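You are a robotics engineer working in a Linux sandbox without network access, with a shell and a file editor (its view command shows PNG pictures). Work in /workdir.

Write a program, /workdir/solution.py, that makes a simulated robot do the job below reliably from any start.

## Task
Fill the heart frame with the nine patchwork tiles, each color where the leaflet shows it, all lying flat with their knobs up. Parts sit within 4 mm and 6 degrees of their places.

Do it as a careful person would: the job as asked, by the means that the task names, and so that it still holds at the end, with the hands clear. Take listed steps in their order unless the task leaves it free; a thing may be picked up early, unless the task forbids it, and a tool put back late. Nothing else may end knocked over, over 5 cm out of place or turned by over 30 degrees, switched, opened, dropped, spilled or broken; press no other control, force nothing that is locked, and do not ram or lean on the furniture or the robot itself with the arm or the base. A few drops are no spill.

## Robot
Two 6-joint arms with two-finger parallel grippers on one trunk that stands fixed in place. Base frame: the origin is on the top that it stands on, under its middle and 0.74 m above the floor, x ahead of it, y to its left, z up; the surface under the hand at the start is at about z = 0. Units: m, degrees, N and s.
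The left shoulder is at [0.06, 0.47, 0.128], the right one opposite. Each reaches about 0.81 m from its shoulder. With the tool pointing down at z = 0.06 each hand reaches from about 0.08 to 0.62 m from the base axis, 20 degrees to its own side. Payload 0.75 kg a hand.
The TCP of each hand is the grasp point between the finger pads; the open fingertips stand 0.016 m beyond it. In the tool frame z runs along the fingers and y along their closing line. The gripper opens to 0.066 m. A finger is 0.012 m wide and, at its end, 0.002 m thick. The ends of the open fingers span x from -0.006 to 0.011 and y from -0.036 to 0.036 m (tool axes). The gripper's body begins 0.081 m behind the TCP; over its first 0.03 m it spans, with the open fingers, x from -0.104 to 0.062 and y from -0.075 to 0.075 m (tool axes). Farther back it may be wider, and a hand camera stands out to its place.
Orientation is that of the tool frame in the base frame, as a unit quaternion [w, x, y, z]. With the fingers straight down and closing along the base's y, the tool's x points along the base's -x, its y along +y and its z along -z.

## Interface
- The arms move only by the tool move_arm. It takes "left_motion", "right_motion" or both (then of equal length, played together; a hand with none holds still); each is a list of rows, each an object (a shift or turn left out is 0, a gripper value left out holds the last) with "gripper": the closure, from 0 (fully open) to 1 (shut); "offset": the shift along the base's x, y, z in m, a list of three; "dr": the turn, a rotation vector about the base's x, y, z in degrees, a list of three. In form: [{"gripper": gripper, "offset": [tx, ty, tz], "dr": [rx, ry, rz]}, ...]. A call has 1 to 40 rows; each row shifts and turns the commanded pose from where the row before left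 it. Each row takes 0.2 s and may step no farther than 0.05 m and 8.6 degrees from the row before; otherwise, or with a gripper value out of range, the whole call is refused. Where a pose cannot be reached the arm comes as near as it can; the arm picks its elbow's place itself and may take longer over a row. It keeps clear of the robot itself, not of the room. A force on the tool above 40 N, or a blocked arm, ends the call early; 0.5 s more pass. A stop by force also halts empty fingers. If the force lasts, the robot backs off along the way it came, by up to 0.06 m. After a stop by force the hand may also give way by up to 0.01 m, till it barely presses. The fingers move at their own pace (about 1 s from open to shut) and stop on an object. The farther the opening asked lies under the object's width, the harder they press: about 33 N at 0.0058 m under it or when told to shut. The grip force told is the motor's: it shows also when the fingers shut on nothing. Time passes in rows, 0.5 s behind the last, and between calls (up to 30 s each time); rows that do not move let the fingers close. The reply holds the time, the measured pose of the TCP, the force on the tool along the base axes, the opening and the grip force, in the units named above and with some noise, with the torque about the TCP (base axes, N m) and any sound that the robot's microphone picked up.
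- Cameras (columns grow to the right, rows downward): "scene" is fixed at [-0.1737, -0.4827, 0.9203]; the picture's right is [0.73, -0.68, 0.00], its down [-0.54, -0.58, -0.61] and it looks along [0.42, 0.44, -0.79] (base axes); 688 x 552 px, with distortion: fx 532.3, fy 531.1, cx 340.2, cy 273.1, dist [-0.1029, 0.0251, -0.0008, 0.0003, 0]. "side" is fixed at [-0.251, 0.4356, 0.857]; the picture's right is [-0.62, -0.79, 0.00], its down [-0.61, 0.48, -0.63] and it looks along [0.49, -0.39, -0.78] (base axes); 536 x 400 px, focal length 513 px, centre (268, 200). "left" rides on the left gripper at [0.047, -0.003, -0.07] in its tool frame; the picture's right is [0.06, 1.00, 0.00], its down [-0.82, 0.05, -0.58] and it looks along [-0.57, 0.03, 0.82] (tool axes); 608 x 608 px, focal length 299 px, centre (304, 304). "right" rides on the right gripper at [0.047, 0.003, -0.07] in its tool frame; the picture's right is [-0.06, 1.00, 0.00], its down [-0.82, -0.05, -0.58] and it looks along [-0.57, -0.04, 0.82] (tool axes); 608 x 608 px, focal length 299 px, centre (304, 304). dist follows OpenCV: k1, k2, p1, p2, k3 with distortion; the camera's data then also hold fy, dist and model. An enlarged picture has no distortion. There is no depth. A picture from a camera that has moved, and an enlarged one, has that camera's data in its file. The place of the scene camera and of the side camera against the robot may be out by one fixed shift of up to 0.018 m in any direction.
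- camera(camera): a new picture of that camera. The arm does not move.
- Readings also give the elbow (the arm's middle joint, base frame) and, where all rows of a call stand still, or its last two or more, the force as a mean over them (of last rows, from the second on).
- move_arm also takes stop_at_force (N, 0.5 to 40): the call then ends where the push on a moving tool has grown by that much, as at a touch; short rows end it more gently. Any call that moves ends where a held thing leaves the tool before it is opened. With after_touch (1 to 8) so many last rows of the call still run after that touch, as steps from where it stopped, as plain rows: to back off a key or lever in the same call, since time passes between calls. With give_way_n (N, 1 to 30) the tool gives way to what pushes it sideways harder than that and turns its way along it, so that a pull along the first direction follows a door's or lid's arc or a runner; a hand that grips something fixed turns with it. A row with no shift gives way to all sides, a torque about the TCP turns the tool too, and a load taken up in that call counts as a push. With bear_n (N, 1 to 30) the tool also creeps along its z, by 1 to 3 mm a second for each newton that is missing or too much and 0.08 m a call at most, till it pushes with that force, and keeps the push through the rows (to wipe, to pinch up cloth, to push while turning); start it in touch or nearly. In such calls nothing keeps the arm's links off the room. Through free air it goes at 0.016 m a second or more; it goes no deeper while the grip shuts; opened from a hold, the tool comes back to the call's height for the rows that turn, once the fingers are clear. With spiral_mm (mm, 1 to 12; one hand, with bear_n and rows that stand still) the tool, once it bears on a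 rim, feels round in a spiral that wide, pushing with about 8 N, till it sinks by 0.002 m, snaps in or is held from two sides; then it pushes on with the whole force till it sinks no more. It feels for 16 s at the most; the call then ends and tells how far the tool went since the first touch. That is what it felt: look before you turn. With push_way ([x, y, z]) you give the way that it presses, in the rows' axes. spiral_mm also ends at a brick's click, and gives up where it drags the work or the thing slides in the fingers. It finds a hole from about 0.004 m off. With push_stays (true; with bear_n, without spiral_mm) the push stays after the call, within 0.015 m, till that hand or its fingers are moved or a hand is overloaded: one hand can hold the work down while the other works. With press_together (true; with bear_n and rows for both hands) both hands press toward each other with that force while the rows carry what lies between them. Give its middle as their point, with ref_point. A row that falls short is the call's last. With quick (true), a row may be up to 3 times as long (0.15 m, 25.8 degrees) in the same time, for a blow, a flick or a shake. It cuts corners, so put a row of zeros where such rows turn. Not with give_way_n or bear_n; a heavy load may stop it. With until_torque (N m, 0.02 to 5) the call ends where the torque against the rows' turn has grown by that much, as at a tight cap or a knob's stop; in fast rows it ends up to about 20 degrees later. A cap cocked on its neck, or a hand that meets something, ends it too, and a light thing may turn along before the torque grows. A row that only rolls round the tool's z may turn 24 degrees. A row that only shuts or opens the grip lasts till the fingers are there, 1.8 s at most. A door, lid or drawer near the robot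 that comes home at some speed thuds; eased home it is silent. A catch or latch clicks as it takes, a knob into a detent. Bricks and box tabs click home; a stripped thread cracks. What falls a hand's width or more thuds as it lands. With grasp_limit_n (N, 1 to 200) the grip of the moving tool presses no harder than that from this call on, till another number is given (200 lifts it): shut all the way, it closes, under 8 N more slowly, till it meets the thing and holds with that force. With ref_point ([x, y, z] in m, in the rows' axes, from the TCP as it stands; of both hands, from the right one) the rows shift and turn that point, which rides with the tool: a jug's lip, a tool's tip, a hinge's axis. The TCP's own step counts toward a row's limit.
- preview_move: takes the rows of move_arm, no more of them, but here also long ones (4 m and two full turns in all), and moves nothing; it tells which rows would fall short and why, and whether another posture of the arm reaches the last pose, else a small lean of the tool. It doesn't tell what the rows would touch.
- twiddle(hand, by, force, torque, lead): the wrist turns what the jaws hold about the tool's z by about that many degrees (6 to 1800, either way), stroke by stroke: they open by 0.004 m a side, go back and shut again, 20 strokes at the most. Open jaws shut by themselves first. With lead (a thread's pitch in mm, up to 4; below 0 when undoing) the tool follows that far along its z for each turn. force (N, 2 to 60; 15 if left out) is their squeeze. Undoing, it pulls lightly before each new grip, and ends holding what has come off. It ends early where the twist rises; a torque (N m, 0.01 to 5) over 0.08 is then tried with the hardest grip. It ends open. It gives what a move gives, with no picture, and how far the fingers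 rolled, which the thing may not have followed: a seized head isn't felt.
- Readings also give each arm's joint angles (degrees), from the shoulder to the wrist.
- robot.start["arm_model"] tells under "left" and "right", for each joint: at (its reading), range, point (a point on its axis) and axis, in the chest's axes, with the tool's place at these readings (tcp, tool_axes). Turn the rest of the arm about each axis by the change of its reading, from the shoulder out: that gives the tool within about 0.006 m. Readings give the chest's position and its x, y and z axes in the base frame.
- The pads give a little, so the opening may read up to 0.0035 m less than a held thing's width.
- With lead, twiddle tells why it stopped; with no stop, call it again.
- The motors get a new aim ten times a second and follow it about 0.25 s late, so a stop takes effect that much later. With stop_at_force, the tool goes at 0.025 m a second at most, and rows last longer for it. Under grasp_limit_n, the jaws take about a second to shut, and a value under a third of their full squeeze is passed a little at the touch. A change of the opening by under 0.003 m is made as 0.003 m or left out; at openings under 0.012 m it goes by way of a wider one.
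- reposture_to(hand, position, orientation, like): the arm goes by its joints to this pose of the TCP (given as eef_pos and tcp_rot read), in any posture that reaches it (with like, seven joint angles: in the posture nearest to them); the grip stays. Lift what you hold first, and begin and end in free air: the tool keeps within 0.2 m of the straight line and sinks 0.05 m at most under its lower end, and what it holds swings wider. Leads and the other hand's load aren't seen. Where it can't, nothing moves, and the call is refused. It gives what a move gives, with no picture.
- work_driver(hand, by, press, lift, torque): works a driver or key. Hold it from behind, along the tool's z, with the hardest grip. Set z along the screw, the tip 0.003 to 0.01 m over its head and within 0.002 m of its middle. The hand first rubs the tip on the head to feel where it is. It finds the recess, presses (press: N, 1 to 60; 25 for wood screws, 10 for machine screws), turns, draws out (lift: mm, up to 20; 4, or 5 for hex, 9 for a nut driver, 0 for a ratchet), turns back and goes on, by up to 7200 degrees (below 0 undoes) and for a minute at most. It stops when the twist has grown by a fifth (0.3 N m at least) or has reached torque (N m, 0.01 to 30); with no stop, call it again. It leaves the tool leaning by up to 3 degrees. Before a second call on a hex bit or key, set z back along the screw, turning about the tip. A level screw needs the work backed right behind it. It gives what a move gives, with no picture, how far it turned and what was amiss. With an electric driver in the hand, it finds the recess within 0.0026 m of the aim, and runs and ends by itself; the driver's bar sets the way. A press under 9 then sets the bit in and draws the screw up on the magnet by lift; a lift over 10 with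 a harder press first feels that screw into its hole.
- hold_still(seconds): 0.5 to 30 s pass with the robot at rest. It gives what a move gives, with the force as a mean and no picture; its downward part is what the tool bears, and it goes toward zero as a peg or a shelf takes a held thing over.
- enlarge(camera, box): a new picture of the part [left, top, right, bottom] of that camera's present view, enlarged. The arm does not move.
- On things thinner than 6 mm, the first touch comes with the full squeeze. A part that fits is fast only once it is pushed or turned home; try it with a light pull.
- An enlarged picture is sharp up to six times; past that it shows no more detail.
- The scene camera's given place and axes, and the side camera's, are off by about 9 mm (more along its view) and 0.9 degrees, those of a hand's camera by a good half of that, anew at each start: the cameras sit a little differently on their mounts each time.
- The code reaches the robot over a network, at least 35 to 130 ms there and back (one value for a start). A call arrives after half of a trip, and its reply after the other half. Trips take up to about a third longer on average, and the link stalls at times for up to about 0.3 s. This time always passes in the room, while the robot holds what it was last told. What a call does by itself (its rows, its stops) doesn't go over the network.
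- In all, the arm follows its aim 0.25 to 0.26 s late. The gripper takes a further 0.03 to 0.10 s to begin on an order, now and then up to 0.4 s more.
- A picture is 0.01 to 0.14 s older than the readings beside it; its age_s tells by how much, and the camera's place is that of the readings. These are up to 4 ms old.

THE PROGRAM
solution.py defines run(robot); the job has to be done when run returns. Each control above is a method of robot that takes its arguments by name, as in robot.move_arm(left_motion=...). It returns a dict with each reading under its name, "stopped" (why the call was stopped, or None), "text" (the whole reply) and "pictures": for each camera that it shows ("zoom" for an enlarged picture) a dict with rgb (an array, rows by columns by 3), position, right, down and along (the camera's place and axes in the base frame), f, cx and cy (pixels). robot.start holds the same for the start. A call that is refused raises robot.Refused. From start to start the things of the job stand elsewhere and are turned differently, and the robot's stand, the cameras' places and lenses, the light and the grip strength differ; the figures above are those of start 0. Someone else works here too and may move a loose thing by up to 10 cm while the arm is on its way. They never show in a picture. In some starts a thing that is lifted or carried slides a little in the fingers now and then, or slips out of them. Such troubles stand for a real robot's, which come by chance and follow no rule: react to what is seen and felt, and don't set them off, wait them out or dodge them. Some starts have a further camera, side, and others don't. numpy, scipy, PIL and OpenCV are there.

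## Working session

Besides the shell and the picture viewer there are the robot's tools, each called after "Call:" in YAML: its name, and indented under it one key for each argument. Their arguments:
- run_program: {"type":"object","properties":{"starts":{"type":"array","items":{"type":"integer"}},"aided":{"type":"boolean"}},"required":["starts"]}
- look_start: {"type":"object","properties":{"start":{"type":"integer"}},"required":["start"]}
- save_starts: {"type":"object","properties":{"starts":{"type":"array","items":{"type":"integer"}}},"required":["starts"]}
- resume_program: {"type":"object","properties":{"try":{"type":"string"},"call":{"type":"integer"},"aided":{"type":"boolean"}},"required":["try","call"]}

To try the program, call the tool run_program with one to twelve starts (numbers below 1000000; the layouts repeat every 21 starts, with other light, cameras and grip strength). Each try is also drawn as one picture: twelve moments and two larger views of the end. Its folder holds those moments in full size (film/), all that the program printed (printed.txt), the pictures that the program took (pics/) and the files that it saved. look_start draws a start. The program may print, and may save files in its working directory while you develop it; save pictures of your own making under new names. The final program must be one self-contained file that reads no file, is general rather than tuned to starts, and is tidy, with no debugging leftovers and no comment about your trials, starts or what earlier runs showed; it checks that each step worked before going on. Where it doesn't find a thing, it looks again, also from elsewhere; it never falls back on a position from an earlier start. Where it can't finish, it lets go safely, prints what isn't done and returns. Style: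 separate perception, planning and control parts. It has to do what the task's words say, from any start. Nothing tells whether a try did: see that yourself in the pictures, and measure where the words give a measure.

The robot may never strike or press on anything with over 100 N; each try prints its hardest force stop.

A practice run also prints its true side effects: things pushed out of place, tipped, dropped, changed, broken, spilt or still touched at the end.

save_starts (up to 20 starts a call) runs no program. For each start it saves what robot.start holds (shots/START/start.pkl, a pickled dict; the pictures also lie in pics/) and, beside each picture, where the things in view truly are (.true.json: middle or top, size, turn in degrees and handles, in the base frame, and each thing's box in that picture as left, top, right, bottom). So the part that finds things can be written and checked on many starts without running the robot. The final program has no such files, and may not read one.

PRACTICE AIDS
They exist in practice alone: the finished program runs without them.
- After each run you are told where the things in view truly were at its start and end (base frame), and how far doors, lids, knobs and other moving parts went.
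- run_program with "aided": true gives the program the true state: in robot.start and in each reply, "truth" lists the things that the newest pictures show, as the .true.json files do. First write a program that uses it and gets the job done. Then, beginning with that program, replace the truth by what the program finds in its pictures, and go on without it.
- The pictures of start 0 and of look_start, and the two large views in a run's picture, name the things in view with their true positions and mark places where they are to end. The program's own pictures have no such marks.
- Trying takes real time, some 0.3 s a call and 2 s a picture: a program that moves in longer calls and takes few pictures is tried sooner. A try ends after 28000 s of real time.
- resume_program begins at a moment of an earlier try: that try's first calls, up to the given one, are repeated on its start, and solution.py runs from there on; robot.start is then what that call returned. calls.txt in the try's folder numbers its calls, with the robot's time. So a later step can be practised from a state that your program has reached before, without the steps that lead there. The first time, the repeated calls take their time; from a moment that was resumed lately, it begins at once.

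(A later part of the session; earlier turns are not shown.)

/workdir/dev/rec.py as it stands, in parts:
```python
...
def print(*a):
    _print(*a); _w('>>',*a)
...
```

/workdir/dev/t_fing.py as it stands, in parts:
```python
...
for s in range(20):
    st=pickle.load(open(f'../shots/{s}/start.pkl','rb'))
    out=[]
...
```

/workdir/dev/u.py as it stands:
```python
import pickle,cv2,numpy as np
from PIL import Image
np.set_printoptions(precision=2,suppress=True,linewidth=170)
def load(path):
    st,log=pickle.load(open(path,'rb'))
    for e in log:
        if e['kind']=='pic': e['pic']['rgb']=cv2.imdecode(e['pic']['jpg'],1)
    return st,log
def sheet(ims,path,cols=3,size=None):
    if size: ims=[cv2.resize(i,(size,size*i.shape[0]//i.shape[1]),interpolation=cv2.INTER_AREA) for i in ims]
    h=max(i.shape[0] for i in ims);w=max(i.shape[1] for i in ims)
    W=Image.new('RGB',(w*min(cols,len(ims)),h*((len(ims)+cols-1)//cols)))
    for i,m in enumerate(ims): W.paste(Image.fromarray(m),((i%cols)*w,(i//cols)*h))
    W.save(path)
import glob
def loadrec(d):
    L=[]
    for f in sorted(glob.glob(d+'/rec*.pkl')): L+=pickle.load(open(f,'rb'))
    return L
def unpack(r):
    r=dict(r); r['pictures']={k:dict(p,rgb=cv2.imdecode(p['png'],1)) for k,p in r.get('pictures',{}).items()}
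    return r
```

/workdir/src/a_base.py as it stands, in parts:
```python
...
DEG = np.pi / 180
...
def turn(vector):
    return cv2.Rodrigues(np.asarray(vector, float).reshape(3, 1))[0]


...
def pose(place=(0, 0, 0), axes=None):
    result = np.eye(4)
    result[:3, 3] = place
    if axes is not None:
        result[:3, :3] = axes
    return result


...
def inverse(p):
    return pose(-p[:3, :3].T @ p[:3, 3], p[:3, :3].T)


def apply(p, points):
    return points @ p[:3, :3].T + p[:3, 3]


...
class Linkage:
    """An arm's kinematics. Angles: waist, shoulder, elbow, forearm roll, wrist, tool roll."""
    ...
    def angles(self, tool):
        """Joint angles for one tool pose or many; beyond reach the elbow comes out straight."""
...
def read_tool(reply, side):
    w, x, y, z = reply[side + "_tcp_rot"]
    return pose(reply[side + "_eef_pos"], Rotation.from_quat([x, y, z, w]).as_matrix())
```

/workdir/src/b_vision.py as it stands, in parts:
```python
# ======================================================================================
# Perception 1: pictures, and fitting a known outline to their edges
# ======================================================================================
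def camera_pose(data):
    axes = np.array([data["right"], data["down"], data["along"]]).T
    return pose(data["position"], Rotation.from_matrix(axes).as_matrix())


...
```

Call:
run_program:
  starts: [11,2,19,12,18,4,8,10]
  aided: true

```text
start 11: the program ran to its end; ended at 618 s after 280 calls; force stops 0; side effects: patch cream quarter is still touched; picture: runs/011_start11/film.png
truly, at the start (base frame, m): heart frame middle [0.205, 0.043, 0.024], turned 85.0 degrees; square tile middle [0.306, -0.211, 0.024], turned -137.0 degrees; trapezoid tile middle [0.477, 0.276, 0.024], turned -51.0 degrees; slanted tile middle [0.147, -0.243, 0.023], turned -34.0 degrees; triangle tile middle [0.427, 0.092, 0.024], turned 9.0 degrees; quarter tile middle [0.431, -0.328, 0.024], turned 18.0 degrees; quarter tile middle [0.241, 0.382, 0.024], turned 114.0 degrees; quarter tile middle [0.362, 0.326, 0.024], turned -51.0 degrees; wedge tile middle [0.249, -0.354, 0.024], turned 107.0 degrees; wedge tile middle [0.353, 0.215, 0.024], turned 14.0 degrees; patchwork project board middle [0.335, 0.012, 0.005], turned -96.0 degrees; patchwork leaflet middle [0.6, -0.017, 0.133], turned -96.0 degrees
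truly, at the end (base frame, m): heart frame middle [0.205, 0.043, 0.024], turned 85.0 degrees; square tile middle [0.266, 0.038, 0.044], turned -5.0 degrees; trapezoid tile middle [0.195, 0.095, 0.044], turned 82.0 degrees; slanted tile middle [0.19, 0.022, 0.044], turned -98.0 degrees; triangle tile middle [0.208, -0.031, 0.044], turned 84.0 degrees; quarter tile middle [0.158, -0.037, 0.044], turned 84.0 degrees; quarter tile middle [0.306, 0.394, 0.183], turned 80.0 degrees; quarter tile middle [0.362, 0.326, 0.024], turned -51.0 degrees; wedge tile middle [0.249, -0.354, 0.024], turned 107.0 degrees; wedge tile middle [0.354, 0.215, 0.024], turned 14.0 degrees; patchwork project board middle [0.335, 0.012, 0.005], turned -96.0 degrees
STOPPED 87 stopped in row 5 (right hand): the held thing left the tool; the commanded pose is now the measured one
Setback: stopped in row 5 (right hand): the held thing left the tool; the commanded pose is now the measured one
Setback: the frame is not where it was
Setback: the frame is not where it was
Setback: the frame is not where it was
Setback: the frame is not where it was
Setback: the frame is not where it was
Not done: ['cream', 'red', 'purple', 'green']
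wall 560 cpu 46

start 2: the program ran to its end; ended at 857 s after 382 calls; force stops 0; side effects: none; picture: runs/011_start2/film.png
truly, at the start (base frame, m): heart frame middle [0.337, 0.011, 0.024], turned -92.0 degrees; square tile middle [0.326, -0.214, 0.024], turned -133.0 degrees; trapezoid tile middle [0.499, 0.324, 0.025], turned 171.0 degrees; slanted tile middle [0.209, -0.341, 0.024], turned -5.0 degrees; triangle tile middle [0.219, 0.205, 0.024], turned 111.0 degrees; quarter tile middle [0.419, -0.38, 0.022], turned -30.0 degrees; quarter tile middle [0.209, 0.4, 0.023], turned 18.0 degrees; quarter tile middle [0.342, 0.326, 0.024], turned -47.0 degrees; wedge tile middle [0.429, -0.198, 0.024], turned -32.0 degrees; wedge tile middle [0.415, 0.189, 0.024], turned 165.0 degrees; patchwork project board middle [0.338, 0.011, 0.005], turned -92.0 degrees; patchwork leaflet middle [0.614, 0.003, 0.133], turned -93.0 degrees
truly, at the end (base frame, m): heart frame middle [0.337, 0.01, 0.024], turned -92.0 degrees; square tile middle [0.276, 0.013, 0.044], turned 177.0 degrees; trapezoid tile middle [0.346, -0.039, 0.044], turned -93.0 degrees; slanted tile middle [0.35, 0.034, 0.044], turned -93.0 degrees; triangle tile middle [0.327, 0.084, 0.044], turned -92.0 degrees; quarter tile middle [0.378, 0.094, 0.044], turned -91.0 degrees; quarter tile middle [0.413, 0.057, 0.044], turned -92.0 degrees; quarter tile middle [0.41, -0.041, 0.044], turned -93.0 degrees; wedge tile middle [0.396, -0.077, 0.044], turned -91.0 degrees; wedge tile middle [0.346, -0.075, 0.044], turned -91.0 degrees; patchwork project board middle [0.338, 0.011, 0.005], turned -92.0 degrees
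Not done: []
wall 790 cpu 57

start 19: the program ran to its end; ended at 842 s after 393 calls; force stops 1, the hardest at 40 N; side effects: none; picture: runs/011_start19/film.png
truly, at the start (base frame, m): heart frame middle [0.331, 0.049, 0.024], turned -89.0 degrees; square tile middle [0.33, -0.176, 0.024], turned -130.0 degrees; trapezoid tile middle [0.441, 0.328, 0.024], turned -44.0 degrees; slanted tile middle [0.209, -0.27, 0.024], turned 14.0 degrees; triangle tile middle [0.224, 0.257, 0.024], turned 46.0 degrees; quarter tile middle [0.476, -0.262, 0.024], turned 103.0 degrees; quarter tile middle [0.196, 0.384, 0.024], turned 172.0 degrees; quarter tile middle [0.321, 0.364, 0.024], turned -44.0 degrees; wedge tile middle [0.432, -0.156, 0.024], turned -29.0 degrees; wedge tile middle [0.326, 0.252, 0.024], turned 21.0 degrees; patchwork project board middle [0.332, 0.049, 0.005], turned -89.0 degrees
truly, at the end (base frame, m): heart frame middle [0.331, 0.049, 0.024], turned -89.0 degrees; square tile middle [0.27, 0.048, 0.044], turned -179.0 degrees; trapezoid tile middle [0.343, 0.001, 0.044], turned -89.0 degrees; slanted tile middle [0.344, 0.074, 0.044], turned -88.0 degrees; triangle tile middle [0.318, 0.122, 0.044], turned -88.0 degrees; quarter tile middle [0.368, 0.134, 0.044], turned -89.0 degrees; quarter tile middle [0.405, 0.099, 0.044], turned -89.0 degrees; quarter tile middle [0.406, 0.003, 0.044], turned -87.0 degrees; wedge tile middle [0.397, -0.035, 0.044], turned -90.0 degrees; wedge tile middle [0.345, -0.035, 0.044], turned -89.0 degrees; patchwork project board middle [0.332, 0.049, 0.005], turned -89.0 degrees
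Setback: the scarlet tile is not where it was
STOPPED 93 stopped in row 1 (right hand): the force on the tool passed its limit at 40 N (the readings are from after the stop); the commanded pose is now the measured one
Setback: the frame is not where it was
Setback: a move fell short
Not done: []
wall 776 cpu 61

start 12: the program ran to its end; ended at 26 s after 9 calls; force stops 0; side effects: none; picture: runs/011_start12/film.png
truly, at the start (base frame, m): heart frame middle [0.335, -0.027, 0.024], turned -90.0 degrees; square tile middle [0.17, -0.273, 0.022], turned 127.0 degrees; trapezoid tile middle [0.509, 0.265, 0.021], turned -82.0 degrees; slanted tile middle [0.369, -0.405, 0.024], turned 39.0 degrees; triangle tile middle [0.166, -0.102, 0.02], turned -3.0 degrees; quarter tile middle [0.513, -0.396, 0.019], turned -54.0 degrees; quarter tile middle [0.156, 0.352, 0.02], turned -92.0 degrees; quarter tile middle [0.328, 0.288, 0.024], turned -45.0 degrees; wedge tile middle [0.41, -0.226, 0.024], turned 94.0 degrees; wedge tile middle [0.332, 0.177, 0.024], turned 20.0 degrees; patchwork project board middle [0.335, -0.027, 0.005], turned -90.0 degrees; patchwork leaflet middle [0.606, -0.082, 0.133], turned -90.0 degrees
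truly, at the end (base frame, m): heart frame middle [0.335, -0.027, 0.024], turned -90.0 degrees; square tile middle [0.17, -0.273, 0.022], turned 127.0 degrees; trapezoid tile middle [0.509, 0.265, 0.021], turned -82.0 degrees; slanted tile middle [0.369, -0.405, 0.024], turned 39.0 degrees; triangle tile middle [0.166, -0.102, 0.02], turned -3.0 degrees; quarter tile middle [0.513, -0.396, 0.019], turned -54.0 degrees; quarter tile middle [0.156, 0.352, 0.02], turned -92.0 degrees; quarter tile middle [0.328, 0.288, 0.024], turned -45.0 degrees; wedge tile middle [0.41, -0.226, 0.024], turned 94.0 degrees; wedge tile middle [0.332, 0.177, 0.024], turned 20.0 degrees; patchwork project board middle [0.335, -0.027, 0.005], turned -90.0 degrees
STOPPED 9 stopped in row 9 (left hand): the arm was blocked; the commanded pose is now the measured one
CRASH Setback('stopped in row 9 (left hand): the arm was blocked; the commanded pose is now the measured one') [('run', 1713), ('run', 1704), ('search', 1477), ('look_over', 1451), ('go', 1412), ('travel', 1345), ('_play', 1338)]
wall 36 cpu 8

start 18: the program ran to its end; ended at 728 s after 333 calls; force stops 0; side effects: none; picture: runs/011_start18/film.png
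truly, at the start (base frame, m): heart frame middle [0.277, 0.007, 0.024], turned -89.0 degrees; square tile middle [0.305, -0.21, 0.024], turned 70.0 degrees; trapezoid tile middle [0.449, 0.366, 0.021], turned 43.0 degrees; slanted tile middle [0.113, -0.292, 0.022], turned -73.0 degrees; triangle tile middle [0.121, 0.212, 0.024], turned -64.0 degrees; quarter tile middle [0.39, -0.376, 0.023], turned 134.0 degrees; quarter tile middle [0.171, 0.336, 0.024], turned -134.0 degrees; quarter tile middle [0.269, 0.322, 0.024], turned -44.0 degrees; wedge tile middle [0.43, -0.249, 0.024], turned -94.0 degrees; wedge tile middle [0.393, 0.228, 0.024], turned 5.0 degrees; patchwork project board middle [0.278, 0.007, 0.005], turned -89.0 degrees; patchwork leaflet middle [0.545, 0.009, 0.133], turned -89.0 degrees
truly, at the end (base frame, m): heart frame middle [0.277, 0.007, 0.024], turned -90.0 degrees; square tile middle [0.216, 0.006, 0.044], turned 1.0 degrees; trapezoid tile middle [0.289, -0.041, 0.044], turned -89.0 degrees; slanted tile middle [0.29, 0.032, 0.044], turned -89.0 degrees; triangle tile middle [0.265, 0.08, 0.044], turned -90.0 degrees; quarter tile middle [0.315, 0.092, 0.044], turned -90.0 degrees; quarter tile middle [0.35, 0.058, 0.044], turned -90.0 degrees; quarter tile middle [0.353, -0.041, 0.044], turned -89.0 degrees; wedge tile middle [0.342, -0.077, 0.044], turned -90.0 degrees; wedge tile middle [0.292, -0.079, 0.044], turned -89.0 degrees; patchwork project board middle [0.278, 0.007, 0.005], turned -89.0 degrees
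Setback: the purple tile is not where it was
Not done: []
wall 665 cpu 50

start 4: the program ran to its end; ended at 850 s after 391 calls; force stops 0; side effects: none; picture: runs/011_start4/film.png
truly, at the start (base frame, m): heart frame middle [0.35, 0.04, 0.024], turned -89.0 degrees; square tile middle [0.349, -0.185, 0.024], turned -130.0 degrees; trapezoid tile middle [0.477, 0.432, 0.022], turned 5.0 degrees; slanted tile middle [0.243, -0.325, 0.024], turned 100.0 degrees; triangle tile middle [0.243, 0.248, 0.024], turned 46.0 degrees; quarter tile middle [0.392, -0.35, 0.022], turned 61.0 degrees; quarter tile middle [0.202, 0.392, 0.024], turned -150.0 degrees; quarter tile middle [0.341, 0.355, 0.024], turned -44.0 degrees; wedge tile middle [0.452, -0.165, 0.024], turned -29.0 degrees; wedge tile middle [0.464, 0.284, 0.024], turned -85.0 degrees; patchwork project board middle [0.351, 0.04, 0.005], turned -89.0 degrees; patchwork leaflet middle [0.628, 0.031, 0.133], turned -89.0 degrees
truly, at the end (base frame, m): heart frame middle [0.351, 0.039, 0.024], turned -89.0 degrees; square tile middle [0.289, 0.038, 0.044], turned -179.0 degrees; trapezoid tile middle [0.363, -0.008, 0.044], turned -88.0 degrees; slanted tile middle [0.363, 0.065, 0.044], turned 92.0 degrees; triangle tile middle [0.338, 0.112, 0.044], turned -88.0 degrees; quarter tile middle [0.388, 0.125, 0.044], turned -89.0 degrees; quarter tile middle [0.425, 0.09, 0.044], turned -89.0 degrees; quarter tile middle [0.426, -0.008, 0.044], turned -88.0 degrees; wedge tile middle [0.414, -0.046, 0.044], turned -90.0 degrees; wedge tile middle [0.364, -0.045, 0.044], turned -89.0 degrees; patchwork project board middle [0.351, 0.04, 0.005], turned -89.0 degrees
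Setback: the frame is not where it was
Setback: the frame is not where it was
Not done: []
wall 795 cpu 62

start 8: the program ran to its end; ended at 804 s after 371 calls; force stops 0; side effects: none; picture: runs/011_start8/film.png
truly, at the start (base frame, m): heart frame middle [0.367, 0.008, 0.024], turned -90.0 degrees; square tile middle [0.247, -0.189, 0.024], turned 90.0 degrees; trapezoid tile middle [0.538, 0.336, 0.021], turned 55.0 degrees; slanted tile middle [0.274, -0.351, 0.024], turned 73.0 degrees; triangle tile middle [0.261, 0.217, 0.024], turned 45.0 degrees; quarter tile middle [0.514, -0.346, 0.024], turned -77.0 degrees; quarter tile middle [0.207, 0.389, 0.024], turned -135.0 degrees; quarter tile middle [0.359, 0.323, 0.024], turned -45.0 degrees; wedge tile middle [0.468, -0.197, 0.024], turned -30.0 degrees; wedge tile middle [0.363, 0.201, 0.024], turned -76.0 degrees; patchwork project board middle [0.368, 0.008, 0.005], turned -90.0 degrees; patchwork leaflet middle [0.635, 0.01, 0.133], turned -90.0 degrees
truly, at the end (base frame, m): heart frame middle [0.367, 0.008, 0.024], turned -90.0 degrees; square tile middle [0.305, 0.007, 0.044], turned 0.0 degrees; trapezoid tile middle [0.379, -0.041, 0.044], turned -90.0 degrees; slanted tile middle [0.38, 0.033, 0.044], turned 90.0 degrees; triangle tile middle [0.354, 0.082, 0.044], turned -89.0 degrees; quarter tile middle [0.403, 0.093, 0.044], turned -89.0 degrees; quarter tile middle [0.44, 0.057, 0.044], turned -89.0 degrees; quarter tile middle [0.441, -0.04, 0.044], turned -90.0 degrees; wedge tile middle [0.431, -0.077, 0.044], turned -89.0 degrees; wedge tile middle [0.38, -0.076, 0.044], turned -89.0 degrees; patchwork project board middle [0.368, 0.008, 0.005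], turned -90.0 degrees
Not done: []
wall 713 cpu 55

start 10: the program ran to its end; ended at 829 s after 365 calls; force stops 0; side effects: none; picture: runs/011_start10/film.png
truly, at the start (base frame, m): heart frame middle [0.314, -0.002, 0.024], turned -92.0 degrees; square tile middle [0.296, -0.246, 0.024], turned 161.0 degrees; trapezoid tile middle [0.481, 0.348, 0.024], turned 117.0 degrees; slanted tile middle [0.176, -0.232, 0.024], turned 179.0 degrees; triangle tile middle [0.203, 0.244, 0.024], turned -99.0 degrees; quarter tile middle [0.445, -0.356, 0.024], turned -23.0 degrees; quarter tile middle [0.203, 0.382, 0.024], turned -101.0 degrees; quarter tile middle [0.323, 0.367, 0.024], turned -98.0 degrees; wedge tile middle [0.258, -0.359, 0.024], turned 158.0 degrees; wedge tile middle [0.318, 0.202, 0.024], turned 18.0 degrees; patchwork project board middle [0.315, -0.002, 0.005], turned -92.0 degrees; patchwork leaflet middle [0.6, 0.028, 0.133], turned -89.0 degrees
truly, at the end (base frame, m): heart frame middle [0.314, -0.001, 0.024], turned -91.0 degrees; square tile middle [0.253, 0.0, 0.044], turned 88.0 degrees; trapezoid tile middle [0.325, -0.051, 0.044], turned -91.0 degrees; slanted tile middle [0.327, 0.023, 0.044], turned 88.0 degrees; triangle tile middle [0.305, 0.073, 0.044], turned -92.0 degrees; quarter tile middle [0.355, 0.083, 0.044], turned -91.0 degrees; quarter tile middle [0.39, 0.047, 0.044], turned -92.0 degrees; quarter tile middle [0.388, -0.052, 0.044], turned -90.0 degrees; wedge tile middle [0.376, -0.088, 0.044], turned -91.0 degrees; wedge tile middle [0.325, -0.087, 0.044], turned -92.0 degrees; patchwork project board middle [0.315, -0.002, 0.005], turned -92.0 degrees
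Setback: the white tile is not where it was
Setback: a move fell short
Not done: []
wall 734 cpu 54
```

```bash
cd /workdir && sed 's/  */ /g' runs/011_start12/log.txt | cut -c1-200; echo ---; grep -n -B14 -A12 'STOPPED' runs/011_start19/log.txt | sed 's/  */ /g' | cut -c1-190
```

```text
[3] pic 
[3] found teal [ 366.8 -402.0 15.7] 0.8
[3] found brown [ 172.6 -100.6 18.5] 5.5
[3] found green [ 416.5 -217.4 17.0] 0.9
[5] pic gre:91/100/1
[5] found frame [328.3 -26.7 38.0]
[8] pic !fra:21/53/1 !fra:21/53/1
[8] found white [499.0 282.0 16.6] 6.6
[8] found red [334.4 302.4 18.3] 1.3
[8] found purple [334.7 194.9 16.7] 0.6
>> STOPPED 9 stopped in row 9 (left hand): the arm was blocked; the commanded pose is now the measured one
>> CRASH Setback('stopped in row 9 (left hand): the arm was blocked; the commanded pose is now the measured one') [('run', 1713), ('run', 1704), ('search', 1477), ('look_over', 1451), ('go', 1412), ('
>> wall 36 cpu 8
---
69-[77] rise 1.3
70-[77] STATE sca(-1.5 -1.3 -0.0d) whi(-1.2 -1.2 -0.1d) [327.1 47.7 38.4] -44.7
71-[77] PICK teal right 2.8 lean 0.0 False [ 211.8 -269.3 17.4] 0.1
72-[80] pic fra:21/100/1 tea:100/100/2
73-[83] pic tea:82/100/1
74-[83] pick hover [-1.4 0.5 36.0]
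75-[85] pic tea:69/100/1
76-[85] pick down [-0.5 0.3 -0.7]
77-[86] grip 14.6
78-[88] pic tea:59/96/0
79-[88] in hand [ 1.0 -0.1 1.6 0.6 0.5 -0.2]
80-[88] CARRY teal 2.8 False [210.0 -80.0 17.0]
81-[90] pic tea:59/100/0 fra:14/100/2
82-[92] put down 18.0 10.5 [210.3 -80.2 17.5]
83:>> STOPPED 93 stopped in row 1 (right hand): the force on the tool passed its limit at 40 N (the readings are from after the stop); the commanded pose is now the measured one
84-[94] PICK teal left 0.3 lean 4.0 True [210.3 -80.2 17.5] 0.6
85-[97] pic fra:41/100/2 tea:100/100/2 sca:99/100/2 whi:30/100/1
86-[100] pic fra:15/100/1 tea:86/100/1 sca:38/100/1
87-[100] pick hover [ 0.6 -0.1 33.5]
88-[102] pic tea:77/100/1
89-[102] pick down [-0.2 0.4 1.1]
90-[103] grip 14.4
91-[105] pic tea:77/100/0
92-[105] in hand [ 0.3 -1.0 -0.0 -0.7 -0.4 -0.4]
93-[105] CARRY teal 0.0 True [-0.0 35.0 -0.5]
94-[107] pic tea:77/100/5J1.20 fra:30/97/2 sca:88/100/2 whi:62/100/1
95-[109] pic tea:77/100/1 fra:25/99/1 sca:68/100/1 whi:60/100/1
```

View /workdir/runs/011_start12/film.png

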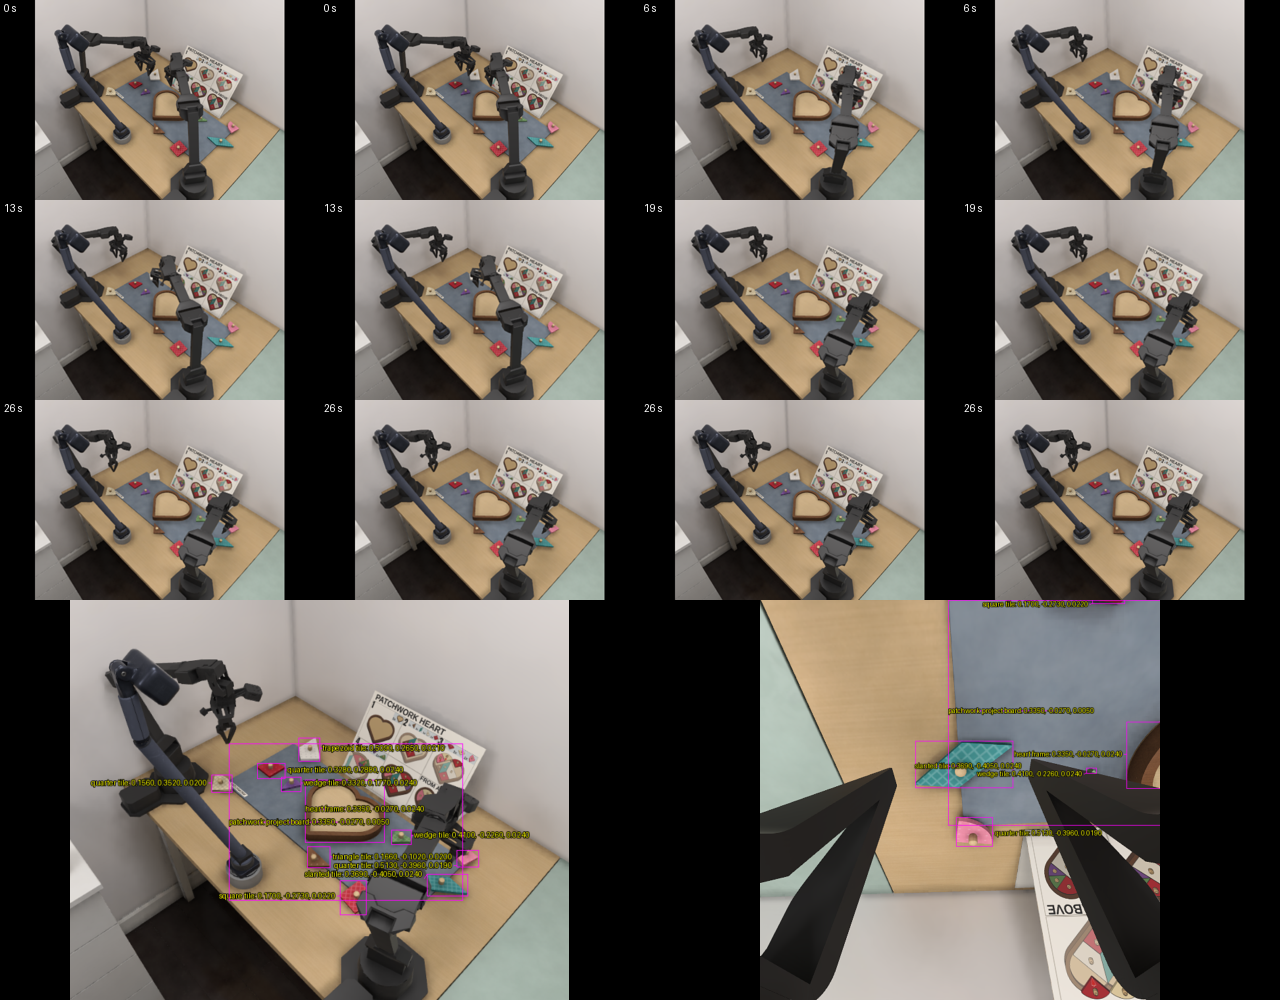

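```bash
cd /workdir/dev && cat > /workdir/tmp/q.py <<'E'
from lib import *
L=loadrec('/workdir/runs/011_start12');st=unpack(L[0][2]);lk=Linkage(st,'left')
print(lk.limits.T/DEG, lk.lengths, lk.shoulder)
calls=[e for e in L if e[0] not in('snap','start')]
prev=calls[7][2];n,k,r=calls[8]
print(r['text'][:900])
T=read_tool(prev,'left');print('prev',lk.angles(T)/DEG)
for row in k['left_motion']:
    T=pose(T[:3,3]+row['offset'],turn(np.array(row['dr'])*DEG)@T[:3,:3]);print(T[:3,3]*1e3,lk.angles(T)/DEG)
print(lk.angles(read_tool(r,'left'))/DEG)
L=loadrec('/workdir/runs/011_start19');calls=[e for e in L if e[0] not in('snap','start')]
for i in range(89,95):
    n,k,r=calls[i];print(i+1,n,str(k)[:100],r['right_eef_pos'],r['right_ft_force'],r['right_grip_width'])
for d in ('011_start19','011_start10'):
  L=loadrec('/workdir/runs/'+d);calls=[e for e in L if e[0] not in('snap','start')];st=unpack(L[0][2])
  for i,(n,k,r) in enumerate(calls):
    if 'short' in r['text']:
        side=list(k)[0][:-7];lk=Linkage(st,side)
        print(d,i+1,[l for l in r['text'].split('\n') if 'short' in l], len(k[side+'_motion']))
        T=read_tool(calls[i-1][2],side)
        for j,row in enumerate(k[side+'_motion']):
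            T=pose(T[:3,3]+row['offset'],turn(np.array(row['dr'])*DEG)@T[:3,:3])
            if j%2==0: print(j+1,T[:3,3]*1e3,lk.angles(T)/DEG)
E
PYTHONPATH=. python /workdir/tmp/q.py
```

```text
Traceback (most recent call last):
  File "/workdir/tmp/q.py", line 1, in <module>
    from lib import *
  File "/workdir/dev/lib.py", line 3, in <module>
    from u import loadrec,unpack,sheet
  File "/workdir/dev/u.py", line 1, in <module>
    import pickle,cv2,numpy as np
ModuleNotFoundError: No module named 'cv2'
```

```bash
cd /workdir/dev && cp ../tmp/q.py q.py && python q.py
```

```text
[[-175.    -92.79   20.   -175.   -105.04 -175.  ]
 [ 175.     81.21  166.8   175.    125.96  175.  ]] [0.31 0.3  0.2 ] [0.06 0.47 0.13]
t: 25.7
left_eef_pos: [0.1682, 0.2608, 0.2829]
left_tcp_rot: [-0.009, 0.244, 0.97, 0.008]
left_ft_force: [-0.8, -0.3, -1.9]
left_mean force: [-1.06, -2.46, 2.27]
left_ft_torque: [0.02, 0.0, 0.0]
left_grip_width: 0.066
left_grip_force: 0.1
left_joint angles: [62.5, -21.5, 0.0, 101.2, 0.2, 101.7, 34.3]
left_elbow: [0.0349, 0.519, 0.429]
right_eef_pos: [0.2962, -0.3977, 0.2056]
right_tcp_rot: [-0.012, 0.004, 1.0, 0.012]
right_ft_force: [-0.1, -0.6, -0.4]
right_mean force: [1.9, 0.94, 1.18]
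right_ft_torque: [0.0, 0.04, 0.01]
right_grip_width: 0.066
right_grip_force: 0.0
right_joint angles: [15.7, -20.4, 0.0, 115.2, 1.6, 86.3, 16.0]
right_elbow: [0.0131, -0.4831, 0.43]
left joints allow a turn about the tool's z of: [210.0, -140.0]
the left upper arm leant on something, up to 29 N
chest position: [0.0002, -0.0001, 0.1281]
chest axes: [[1.0, 0.0, 0.0], [0.0, 1.0, 0.0001], [0.0, -0.0001, 1.0]]
Traceback (most recent call last):
  File "/workdir/dev/q.py", line 7, in <module>
    T=read_tool(prev,'left');print('prev',lk.angles(T)/DEG)
  File "/workdir/src/a_base.py", line 312, in read_tool
    w, x, y, z = reply[side + "_tcp_rot"]
                 ~~~~~^^^^^^^^^^^^^^^^^^^
KeyError: 'left_tcp_rot'
```

```bash
cd /workdir && ls runs/011_start12/film shots shots/12 shots/12/pics 2>/dev/null | head -60; cd dev; sed -i "s/^prev=calls\[7\]/prev=calls[6]/; s/print(r\['text'\]\[:900\])//; s/n,k,r=calls\[i\];print(i+1,n,str(k)\[:100\],r\['right_eef_pos'\],r\['right_ft_force'\],r\['right_grip_width'\])/n,k,r=calls[i];print(i+1,n,str(k)[:60],r.get('right_eef_pos'),r.get('right_ft_force'),r.get('right_grip_width'))/; s/T=read_tool(calls\[i-1\]\[2\],side)/T=read_tool([c[2] for c in calls[:i] if c[0]=='move_arm'][-1],side)/" q.py; python q.py
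```

```text
runs/011_start12/film:
00_0s.png
01_0s.png
02_6s.png
03_6s.png
04_13s.png
05_13s.png
06_19s.png
07_19s.png
08_26s.png
09_26s.png
10_26s.png
11_26s.png

shots:
0
1
10
11
12
13
14
15
16
17
18
19
2
3
4
5
6
7
8
9

shots/12:
pics
start.pkl

shots/12/pics:
000_left.json
000_left.png
000_left.true.json
000_right.json
000_right.png
000_right.true.json
000_scene.json
000_scene.png
000_scene.true.json
000_side.json
000_side.png
000_side.true.json
[[-175.    -92.79   20.   -175.   -105.04 -175.  ]
 [ 175.     81.21  166.8   175.    125.96  175.  ]] [0.31 0.3  0.2 ] [0.06 0.47 0.13]
prev [-34.66   1.69  78.87  -0.01 100.21 -19.6 ]
[307.9  299.22 284.12] [-34.65   1.91  78.51   0.14 101.03 -19.51]
[282.02 292.65 284.13] [-38.68  -1.28  81.72   0.1  100.97 -21.05]
[256.15 286.08 284.15] [-43.18  -4.15  84.45   0.04 101.07 -23.07]
[230.28 279.51 284.17] [-48.18  -6.66  86.71  -0.02 101.27 -25.58]
[204.4  272.95 284.19] [-53.68  -8.76  88.51  -0.1  101.51 -28.59]
[178.53 266.38 284.2 ] [-59.64 -10.4   89.86  -0.19 101.74 -32.07]
[152.66 259.81 284.22] [-65.97 -11.52  90.76  -0.29 101.91 -35.92]
[152.66 259.81 284.22] [-65.97 -11.52  90.76  -0.29 101.91 -35.92]
[152.66 259.81 284.22] [-65.97 -11.52  90.76  -0.29 101.91 -35.92]
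[152.66 259.81 284.22] [-65.97 -11.52  90.76  -0.29 101.91 -35.92]
[-62.52 -10.35  90.08  -0.17 101.64 -34.31]
90 camera {'camera': 'right'} None None None
91 move_arm {'right_motion': [{'offset': [-0.0013034590146457359, -0.000 [0.2069, -0.0776, 0.0442] [-0.4, 1.1, 0.8] 0.0146
92 move_arm {'right_motion': [{'offset': [-4.281738235803467e-05, 7.1364 [0.2066, -0.0778, 0.0336] [-2.5, -5.4, 17.6] 0.0146
93 move_arm {'right_motion': [{'gripper': 0.5909090909090909}, {}]} [0.2061, -0.0768, 0.0328] [1.8, 2.2, 4.6] 0.0261
94 move_arm {'right_motion': [{'offset': [0.0002188763671686078, 0.00042 [0.2059, -0.078, 0.0681] [0.3, -0.3, -2.7] 0.0163
95 move_arm {'right_motion': [{'offset': [-0.0014476538548983675, -0.000 [0.3014, -0.3954, 0.2054] [1.0, 0.1, -2.3] 0.0163
011_start19 288 ['right hand out of reach, approached as far as the arm can: row 1 (row 1: the arm is stretched; short by 0.006 m and 4.0 degrees)'] 27
1 [410.01  -0.57  53.81] [ 53.73  78.21   0.    -1.39 105.78  19.24]
3 [406.33   2.26  53.82] [ 54.13  78.21   0.    -1.21 105.73  20.88]
5 [408.88   0.01  54.83] [ 53.86  78.12   0.    -1.41 105.88  18.96]
7 [411.49  -1.55  53.54] [ 53.51  78.23   0.    -1.25 105.72  20.55]
9 [405.6    2.74  53.76] [ 54.27  78.22   0.    -1.37 105.77  19.36]
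11 [408.91   0.1   54.75] [ 53.81  78.12   0.    -1.23 105.83  20.68]
13 [410.68  -1.06  53.69] [ 53.66  78.22   0.    -1.42 105.78  18.92]
15 [406.5    2.13  53.84] [ 54.11  78.21   0.    -1.22 105.74  20.81]
17 [408.77   0.18  54.53] [ 53.87  78.14   0.    -1.38 105.85  19.32]
19 [409.96  -0.48  53.82] [ 53.71  78.21   0.    -1.28 105.75  20.21]
21 [407.33   1.43  53.93] [ 54.04  78.2    0.    -1.34 105.78  19.68]
23 [408.7    0.34  54.31] [ 53.86  78.16   0.    -1.29 105.8   20.18]
25 [408.59   0.47  54.06] [ 53.88  78.19   0.    -1.31 105.78  19.91]
27 [408.59   0.47  54.06] [ 53.88  78.19   0.    -1.31 105.78  19.91]
011_start10 313 ['right hand out of reach, approached as far as the arm can: row 10 (row 10: joint 6 at its end (1 is at the shoulder); short by 0.008 m and 0.0 degrees)'] 40
1 [175.13 -94.89  58.99] [  72.89   27.79   90.09    0.03   66.56 -150.74]
3 [175.38 -93.94 100.27] [  72.89   24.78   85.94    0.04   73.72 -150.78]
5 [ 206.74 -136.75  100.96] [  66.48   19.57   93.16   -0.52   71.6  -156.98]
7 [ 238.16 -179.67  101.51] [  59.08   15.38   98.63   -1.17   70.17 -164.12]
9 [ 269.63 -222.71  101.9 ] [  50.76   12.37  102.37   -1.88   69.23 -172.16]
11 [ 285.37 -244.28  102.04] [  46.15   11.41  103.52   -1.95   68.99 -169.02]
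13 [ 285.38 -244.29  102.05] [  45.77   11.46  103.45   -1.3    69.07 -154.2 ]
15 [ 285.38 -244.29  102.06] [  45.37   11.41  103.5    -0.62   68.99 -139.4 ]
17 [ 285.39 -244.29  102.07] [  44.98   11.26  103.66    0.05   68.73 -124.6 ]
19 [ 285.39 -244.3   102.09] [  44.62   11.02  103.94    0.67   68.32 -109.75]
21 [ 285.4 -244.3  102.1] [ 44.31  10.7  104.31   1.2   67.76 -94.82]
23 [ 285.4  -244.3   102.11] [ 44.07  10.32 104.75   1.62  67.09 -79.78]
25 [ 285.41 -244.31  102.13] [ 43.92   9.89 105.25   1.89  66.34 -64.61]
27 [ 285.42 -244.31  102.14] [ 43.87   9.45 105.76   1.99  65.56 -49.27]
29 [ 285.42 -244.31  102.15] [ 43.92   9.02 106.26   1.91  64.79 -33.75]
31 [ 285.43 -244.32  102.16] [ 44.06   8.63 106.72   1.67  64.08 -18.06]
33 [ 285.43 -244.32  102.18] [ 44.29   8.29 107.11   1.26  63.48  -2.22]
35 [ 285.44 -244.32  102.19] [ 44.59   8.04 107.4    0.74  63.02  13.75]
37 [ 285.44 -244.33  102.2 ] [ 44.92   7.88 107.58   0.13  62.74  29.81]
39 [ 285.45 -244.33  102.22] [ 45.27   7.82 107.65  -0.5   62.64  45.89]
```

```bash
cd /workdir/dev && rm -f ../tmp/a.png && python -c "
from u import *
ims=[np.array(Image.open(p).convert('RGB')) for p in ['../runs/011_start12/film/11_26s.png','../shots/12/pics/000_side.png','../shots/12/pics/000_scene.png','../shots/12/pics/000_left.png']]
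print([i.shape for i in ims]);sheet(ims,'../tmp/a.png',2)"
```

```text
[(400, 640, 3), (400, 536, 3), (552, 688, 3), (608, 608, 3)]
```

View /workdir/tmp/a.png

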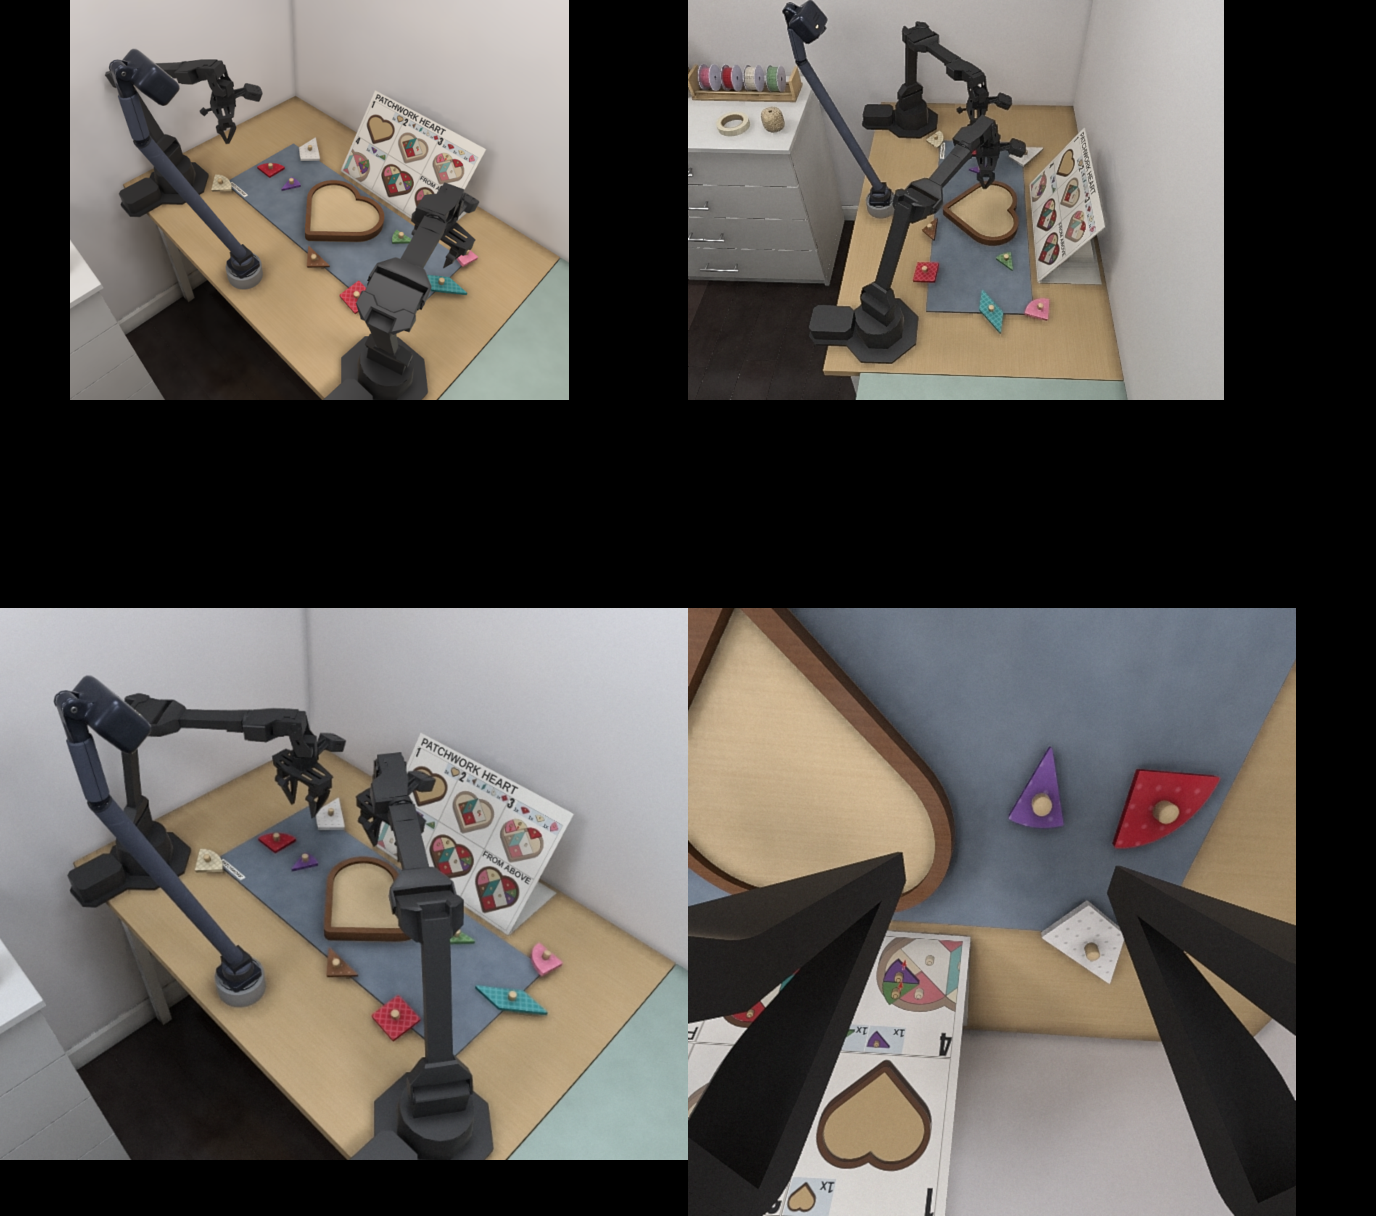

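```bash
cd /workdir/dev && rm -f ../tmp/a.png && cat > q.py <<'E'
from lib import *
import pickle,json
ims=[]
for s in range(20):
    st=pickle.load(open(f'../shots/{s}/start.pkl','rb'));p=st['pictures']['scene']
    tr=json.load(open(f'../shots/{s}/pics/000_scene.true.json'));tr=tr if isinstance(tr,list) else tr['things']
    b=[t for t in tr if 'board' in t['name']][0]
    C=camera_pose(p);g=np.mgrid[0.85:-0.15:-0.005,0.8:-0.8:-0.005,:1][...,0].transpose(1,2,0)
    q=apply(inverse(C),g).reshape(-1,3)
    uv=cv2.projectPoints(q,np.zeros(3),np.zeros(3),np.array([[p['f'],0,p['cx']],[0,p.get('fy',p['f']),p['cy']],[0,0,1]]),np.array(p.get('dist',[0]*5),float))[0].reshape(g.shape[:2]+(2,))
    im=cv2.remap(np.asarray(p['rgb']),np.float32(uv),None,cv2.INTER_LINEAR)
    for y in (0.6,-0.6): im[::4,int((0.8-y)/0.005)]=(255,0,0)
    im[int((0.85-0.7)/0.005),::4]=(255,0,0)
    cv2.putText(im,'%d %.0f %.0f %.0f'%(s,b['centre'][0]*1e3,b['centre'][1]*1e3,b['yaw']),(60,14),0,0.45,(0,0,255),1);ims.append(im)
sheet(ims,'../tmp/a.png',4)
E
python q.py
```

```text
(no output)
```

View /workdir/tmp/a.png

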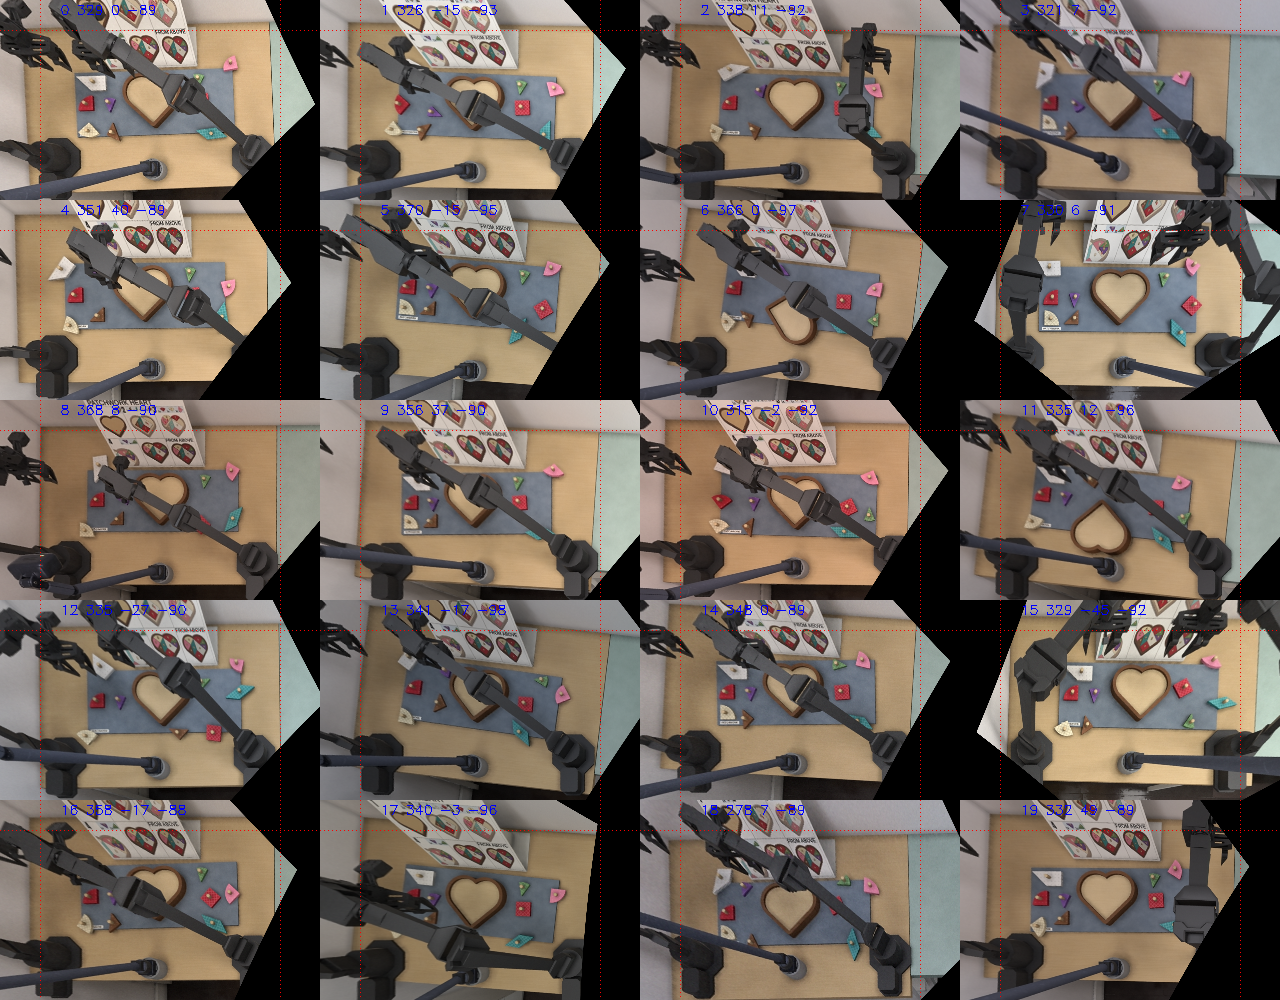

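```bash
cd /workdir
for d in 11 19 4 10 18; do echo == $d; grep -B2 -A1 '>> Setback' runs/011_start$d/log.txt | sed 's/  */ /g' | cut -c1-140; done; cat runs/01[01]*/log.txt | grep PICK | awk '{print $7}' | sort -n | uniq -c | tr '\n' ' '
```

```text
== 11
[86] CARRY teal 0.0 True [-0.0 35.0 -0.5]
>> STOPPED 87 stopped in row 5 (right hand): the held thing left the tool; the commanded pose is now the measured one
>> Setback: stopped in row 5 (right hand): the held thing left the tool; the commanded pose is now the measured one
[92] pic pin:100/100/1 gre:100/100/1
--
[116] hover [ 0.1 0.5 10.2 0.2 -1.3 -0.8] room 1.3 of 2.3 [0.3 0.9 0.7]
[118] pic tea:69/94/0 !fra:25/73/3 !fra:25/73/3
>> Setback: the frame is not where it was
[121] pic tea:69/98/5J1.10 !pin:73/28/1 gre:100/100/1
--
[215] in? [-0.1 -0.7 0.8 0.3 -0.0 0.1] rise 1.0 [ 0.4 -0.3 2.9]
[217] pic cre:41/100/30J2.28 !fra:27/57/1 !fra:27/54/4J1.22
>> Setback: the frame is not where it was
[221] pic gre:100/100/1
--
[236] in? [-0.2 -0.4 1.0 0.2 0.3 -0.1] rise 1.3 [ 0.0 -1.1 1.4]
[238] pic cre:59/100/26J2.50 !fra:43/54/1 !fra:43/54/1
>> Setback: the frame is not where it was
[242] pic gre:100/100/1
--
[255] hover [-0.6 -0.0 14.3 0.0 0.1 0.2] room 0.7 of 1.3 [ 0.2 -0.9 1.1]
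[257] pic cre:60/100/3J1.08 !fra:49/69/1 !fra:49/69/1
>> Setback: the frame is not where it was
[261] pic gre:100/100/1
--
[276] hover [-0.3 0.4 13.7 -0.1 -0.0 0.1] room 1.0 of 1.3 [ 1.0 -0.3 1.3]
[278] pic cre:60/100/0 !fra:48/69/1 !fra:48/69/1
>> Setback: the frame is not where it was
>> Not done: ['cream', 'red', 'purple', 'green']
== 19
[15] pic fra:31/97/1 sca:100/100/1 pin:69/100/1
[18] pic fra:14/98/1 !sca:86/34/33J3.09
>> Setback: the scarlet tile is not where it was
[21] pic fra:17/100/1 tea:63/100/0 pin:100/100/0 gre:79/100/0
--
[248] pic red:68/96/1j1.07 fra:20/98/5 !whi:62/45/1 tea:31/100/0 cre:40/100/0
[250] pic red:68/100/4J1.28 !fra:16/42/2
>> Setback: the frame is not where it was
[255] pic gre:73/100/0
--
[287] settle [0.2 3.6 9.1] 2.9 rise 13.4 [-4.5 -6.6 -1.0]
[288] NOTE 288 right hand out of reach, approached as far as the arm can row 1 (row 1: the arm is stretched; short by 0.006 m and 4.0 degree
>> Setback: a move fell short
[289] CARRY red 3.7 False [202.5 -35.0 17.0]
== 4
[221] hover [-1.4 0.6 6.1 0.7 1.7 0.6] room -1.7 of 0.1 [ 4.4 -5.1 1.0]
[223] pic red:65/87/4J1.18 !fra:10/100/1
>> Setback: the frame is not where it was
[228] pic gre:100/100/0
--
[239] hover [ 1.7 -0.5 21.6 -0.1 -0.6 0.1] room -1.6 of 0.1 [ 1.6 -0.8 0.6]
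[241] pic red:65/87/0 !fra:10/100/1
>> Setback: the frame is not where it was
[245] pic gre:100/100/1
== 10
[47] pic !whi:100/41/13J2.36
[47] found white [563.2 393.1 19.7] 2.4
>> Setback: the white tile is not where it was
[47] PICK white left 1.1 lean -8.0 True [563.2 393.1 19.7] 2.4
--
[312] CARRY purple 0.0 True [ 87.4 -42.0 -0.5]
[313] NOTE 313 right hand out of reach, approached as far as the arm can row 10 (row 10: joint 6 at its end (1 is at the shoulder); short by
>> Setback: a move fell short
[314] CARRY purple 0.0 True [ 87.4 -42.0 -0.5]
== 18
[262] pic pur:100/100/2
[265] pic !pur:100/28/14J2.63
>> Setback: the purple tile is not where it was
[269] pic fra:23/100/1 gre:98/95/1 whi:75/100/1 tea:40/100/0 red:62/100/1
      1 -17.0       5 -12.0      12 -8.0       5 -4.0      75 0.0      16 4.0       4 8.0       1 12.0 
```

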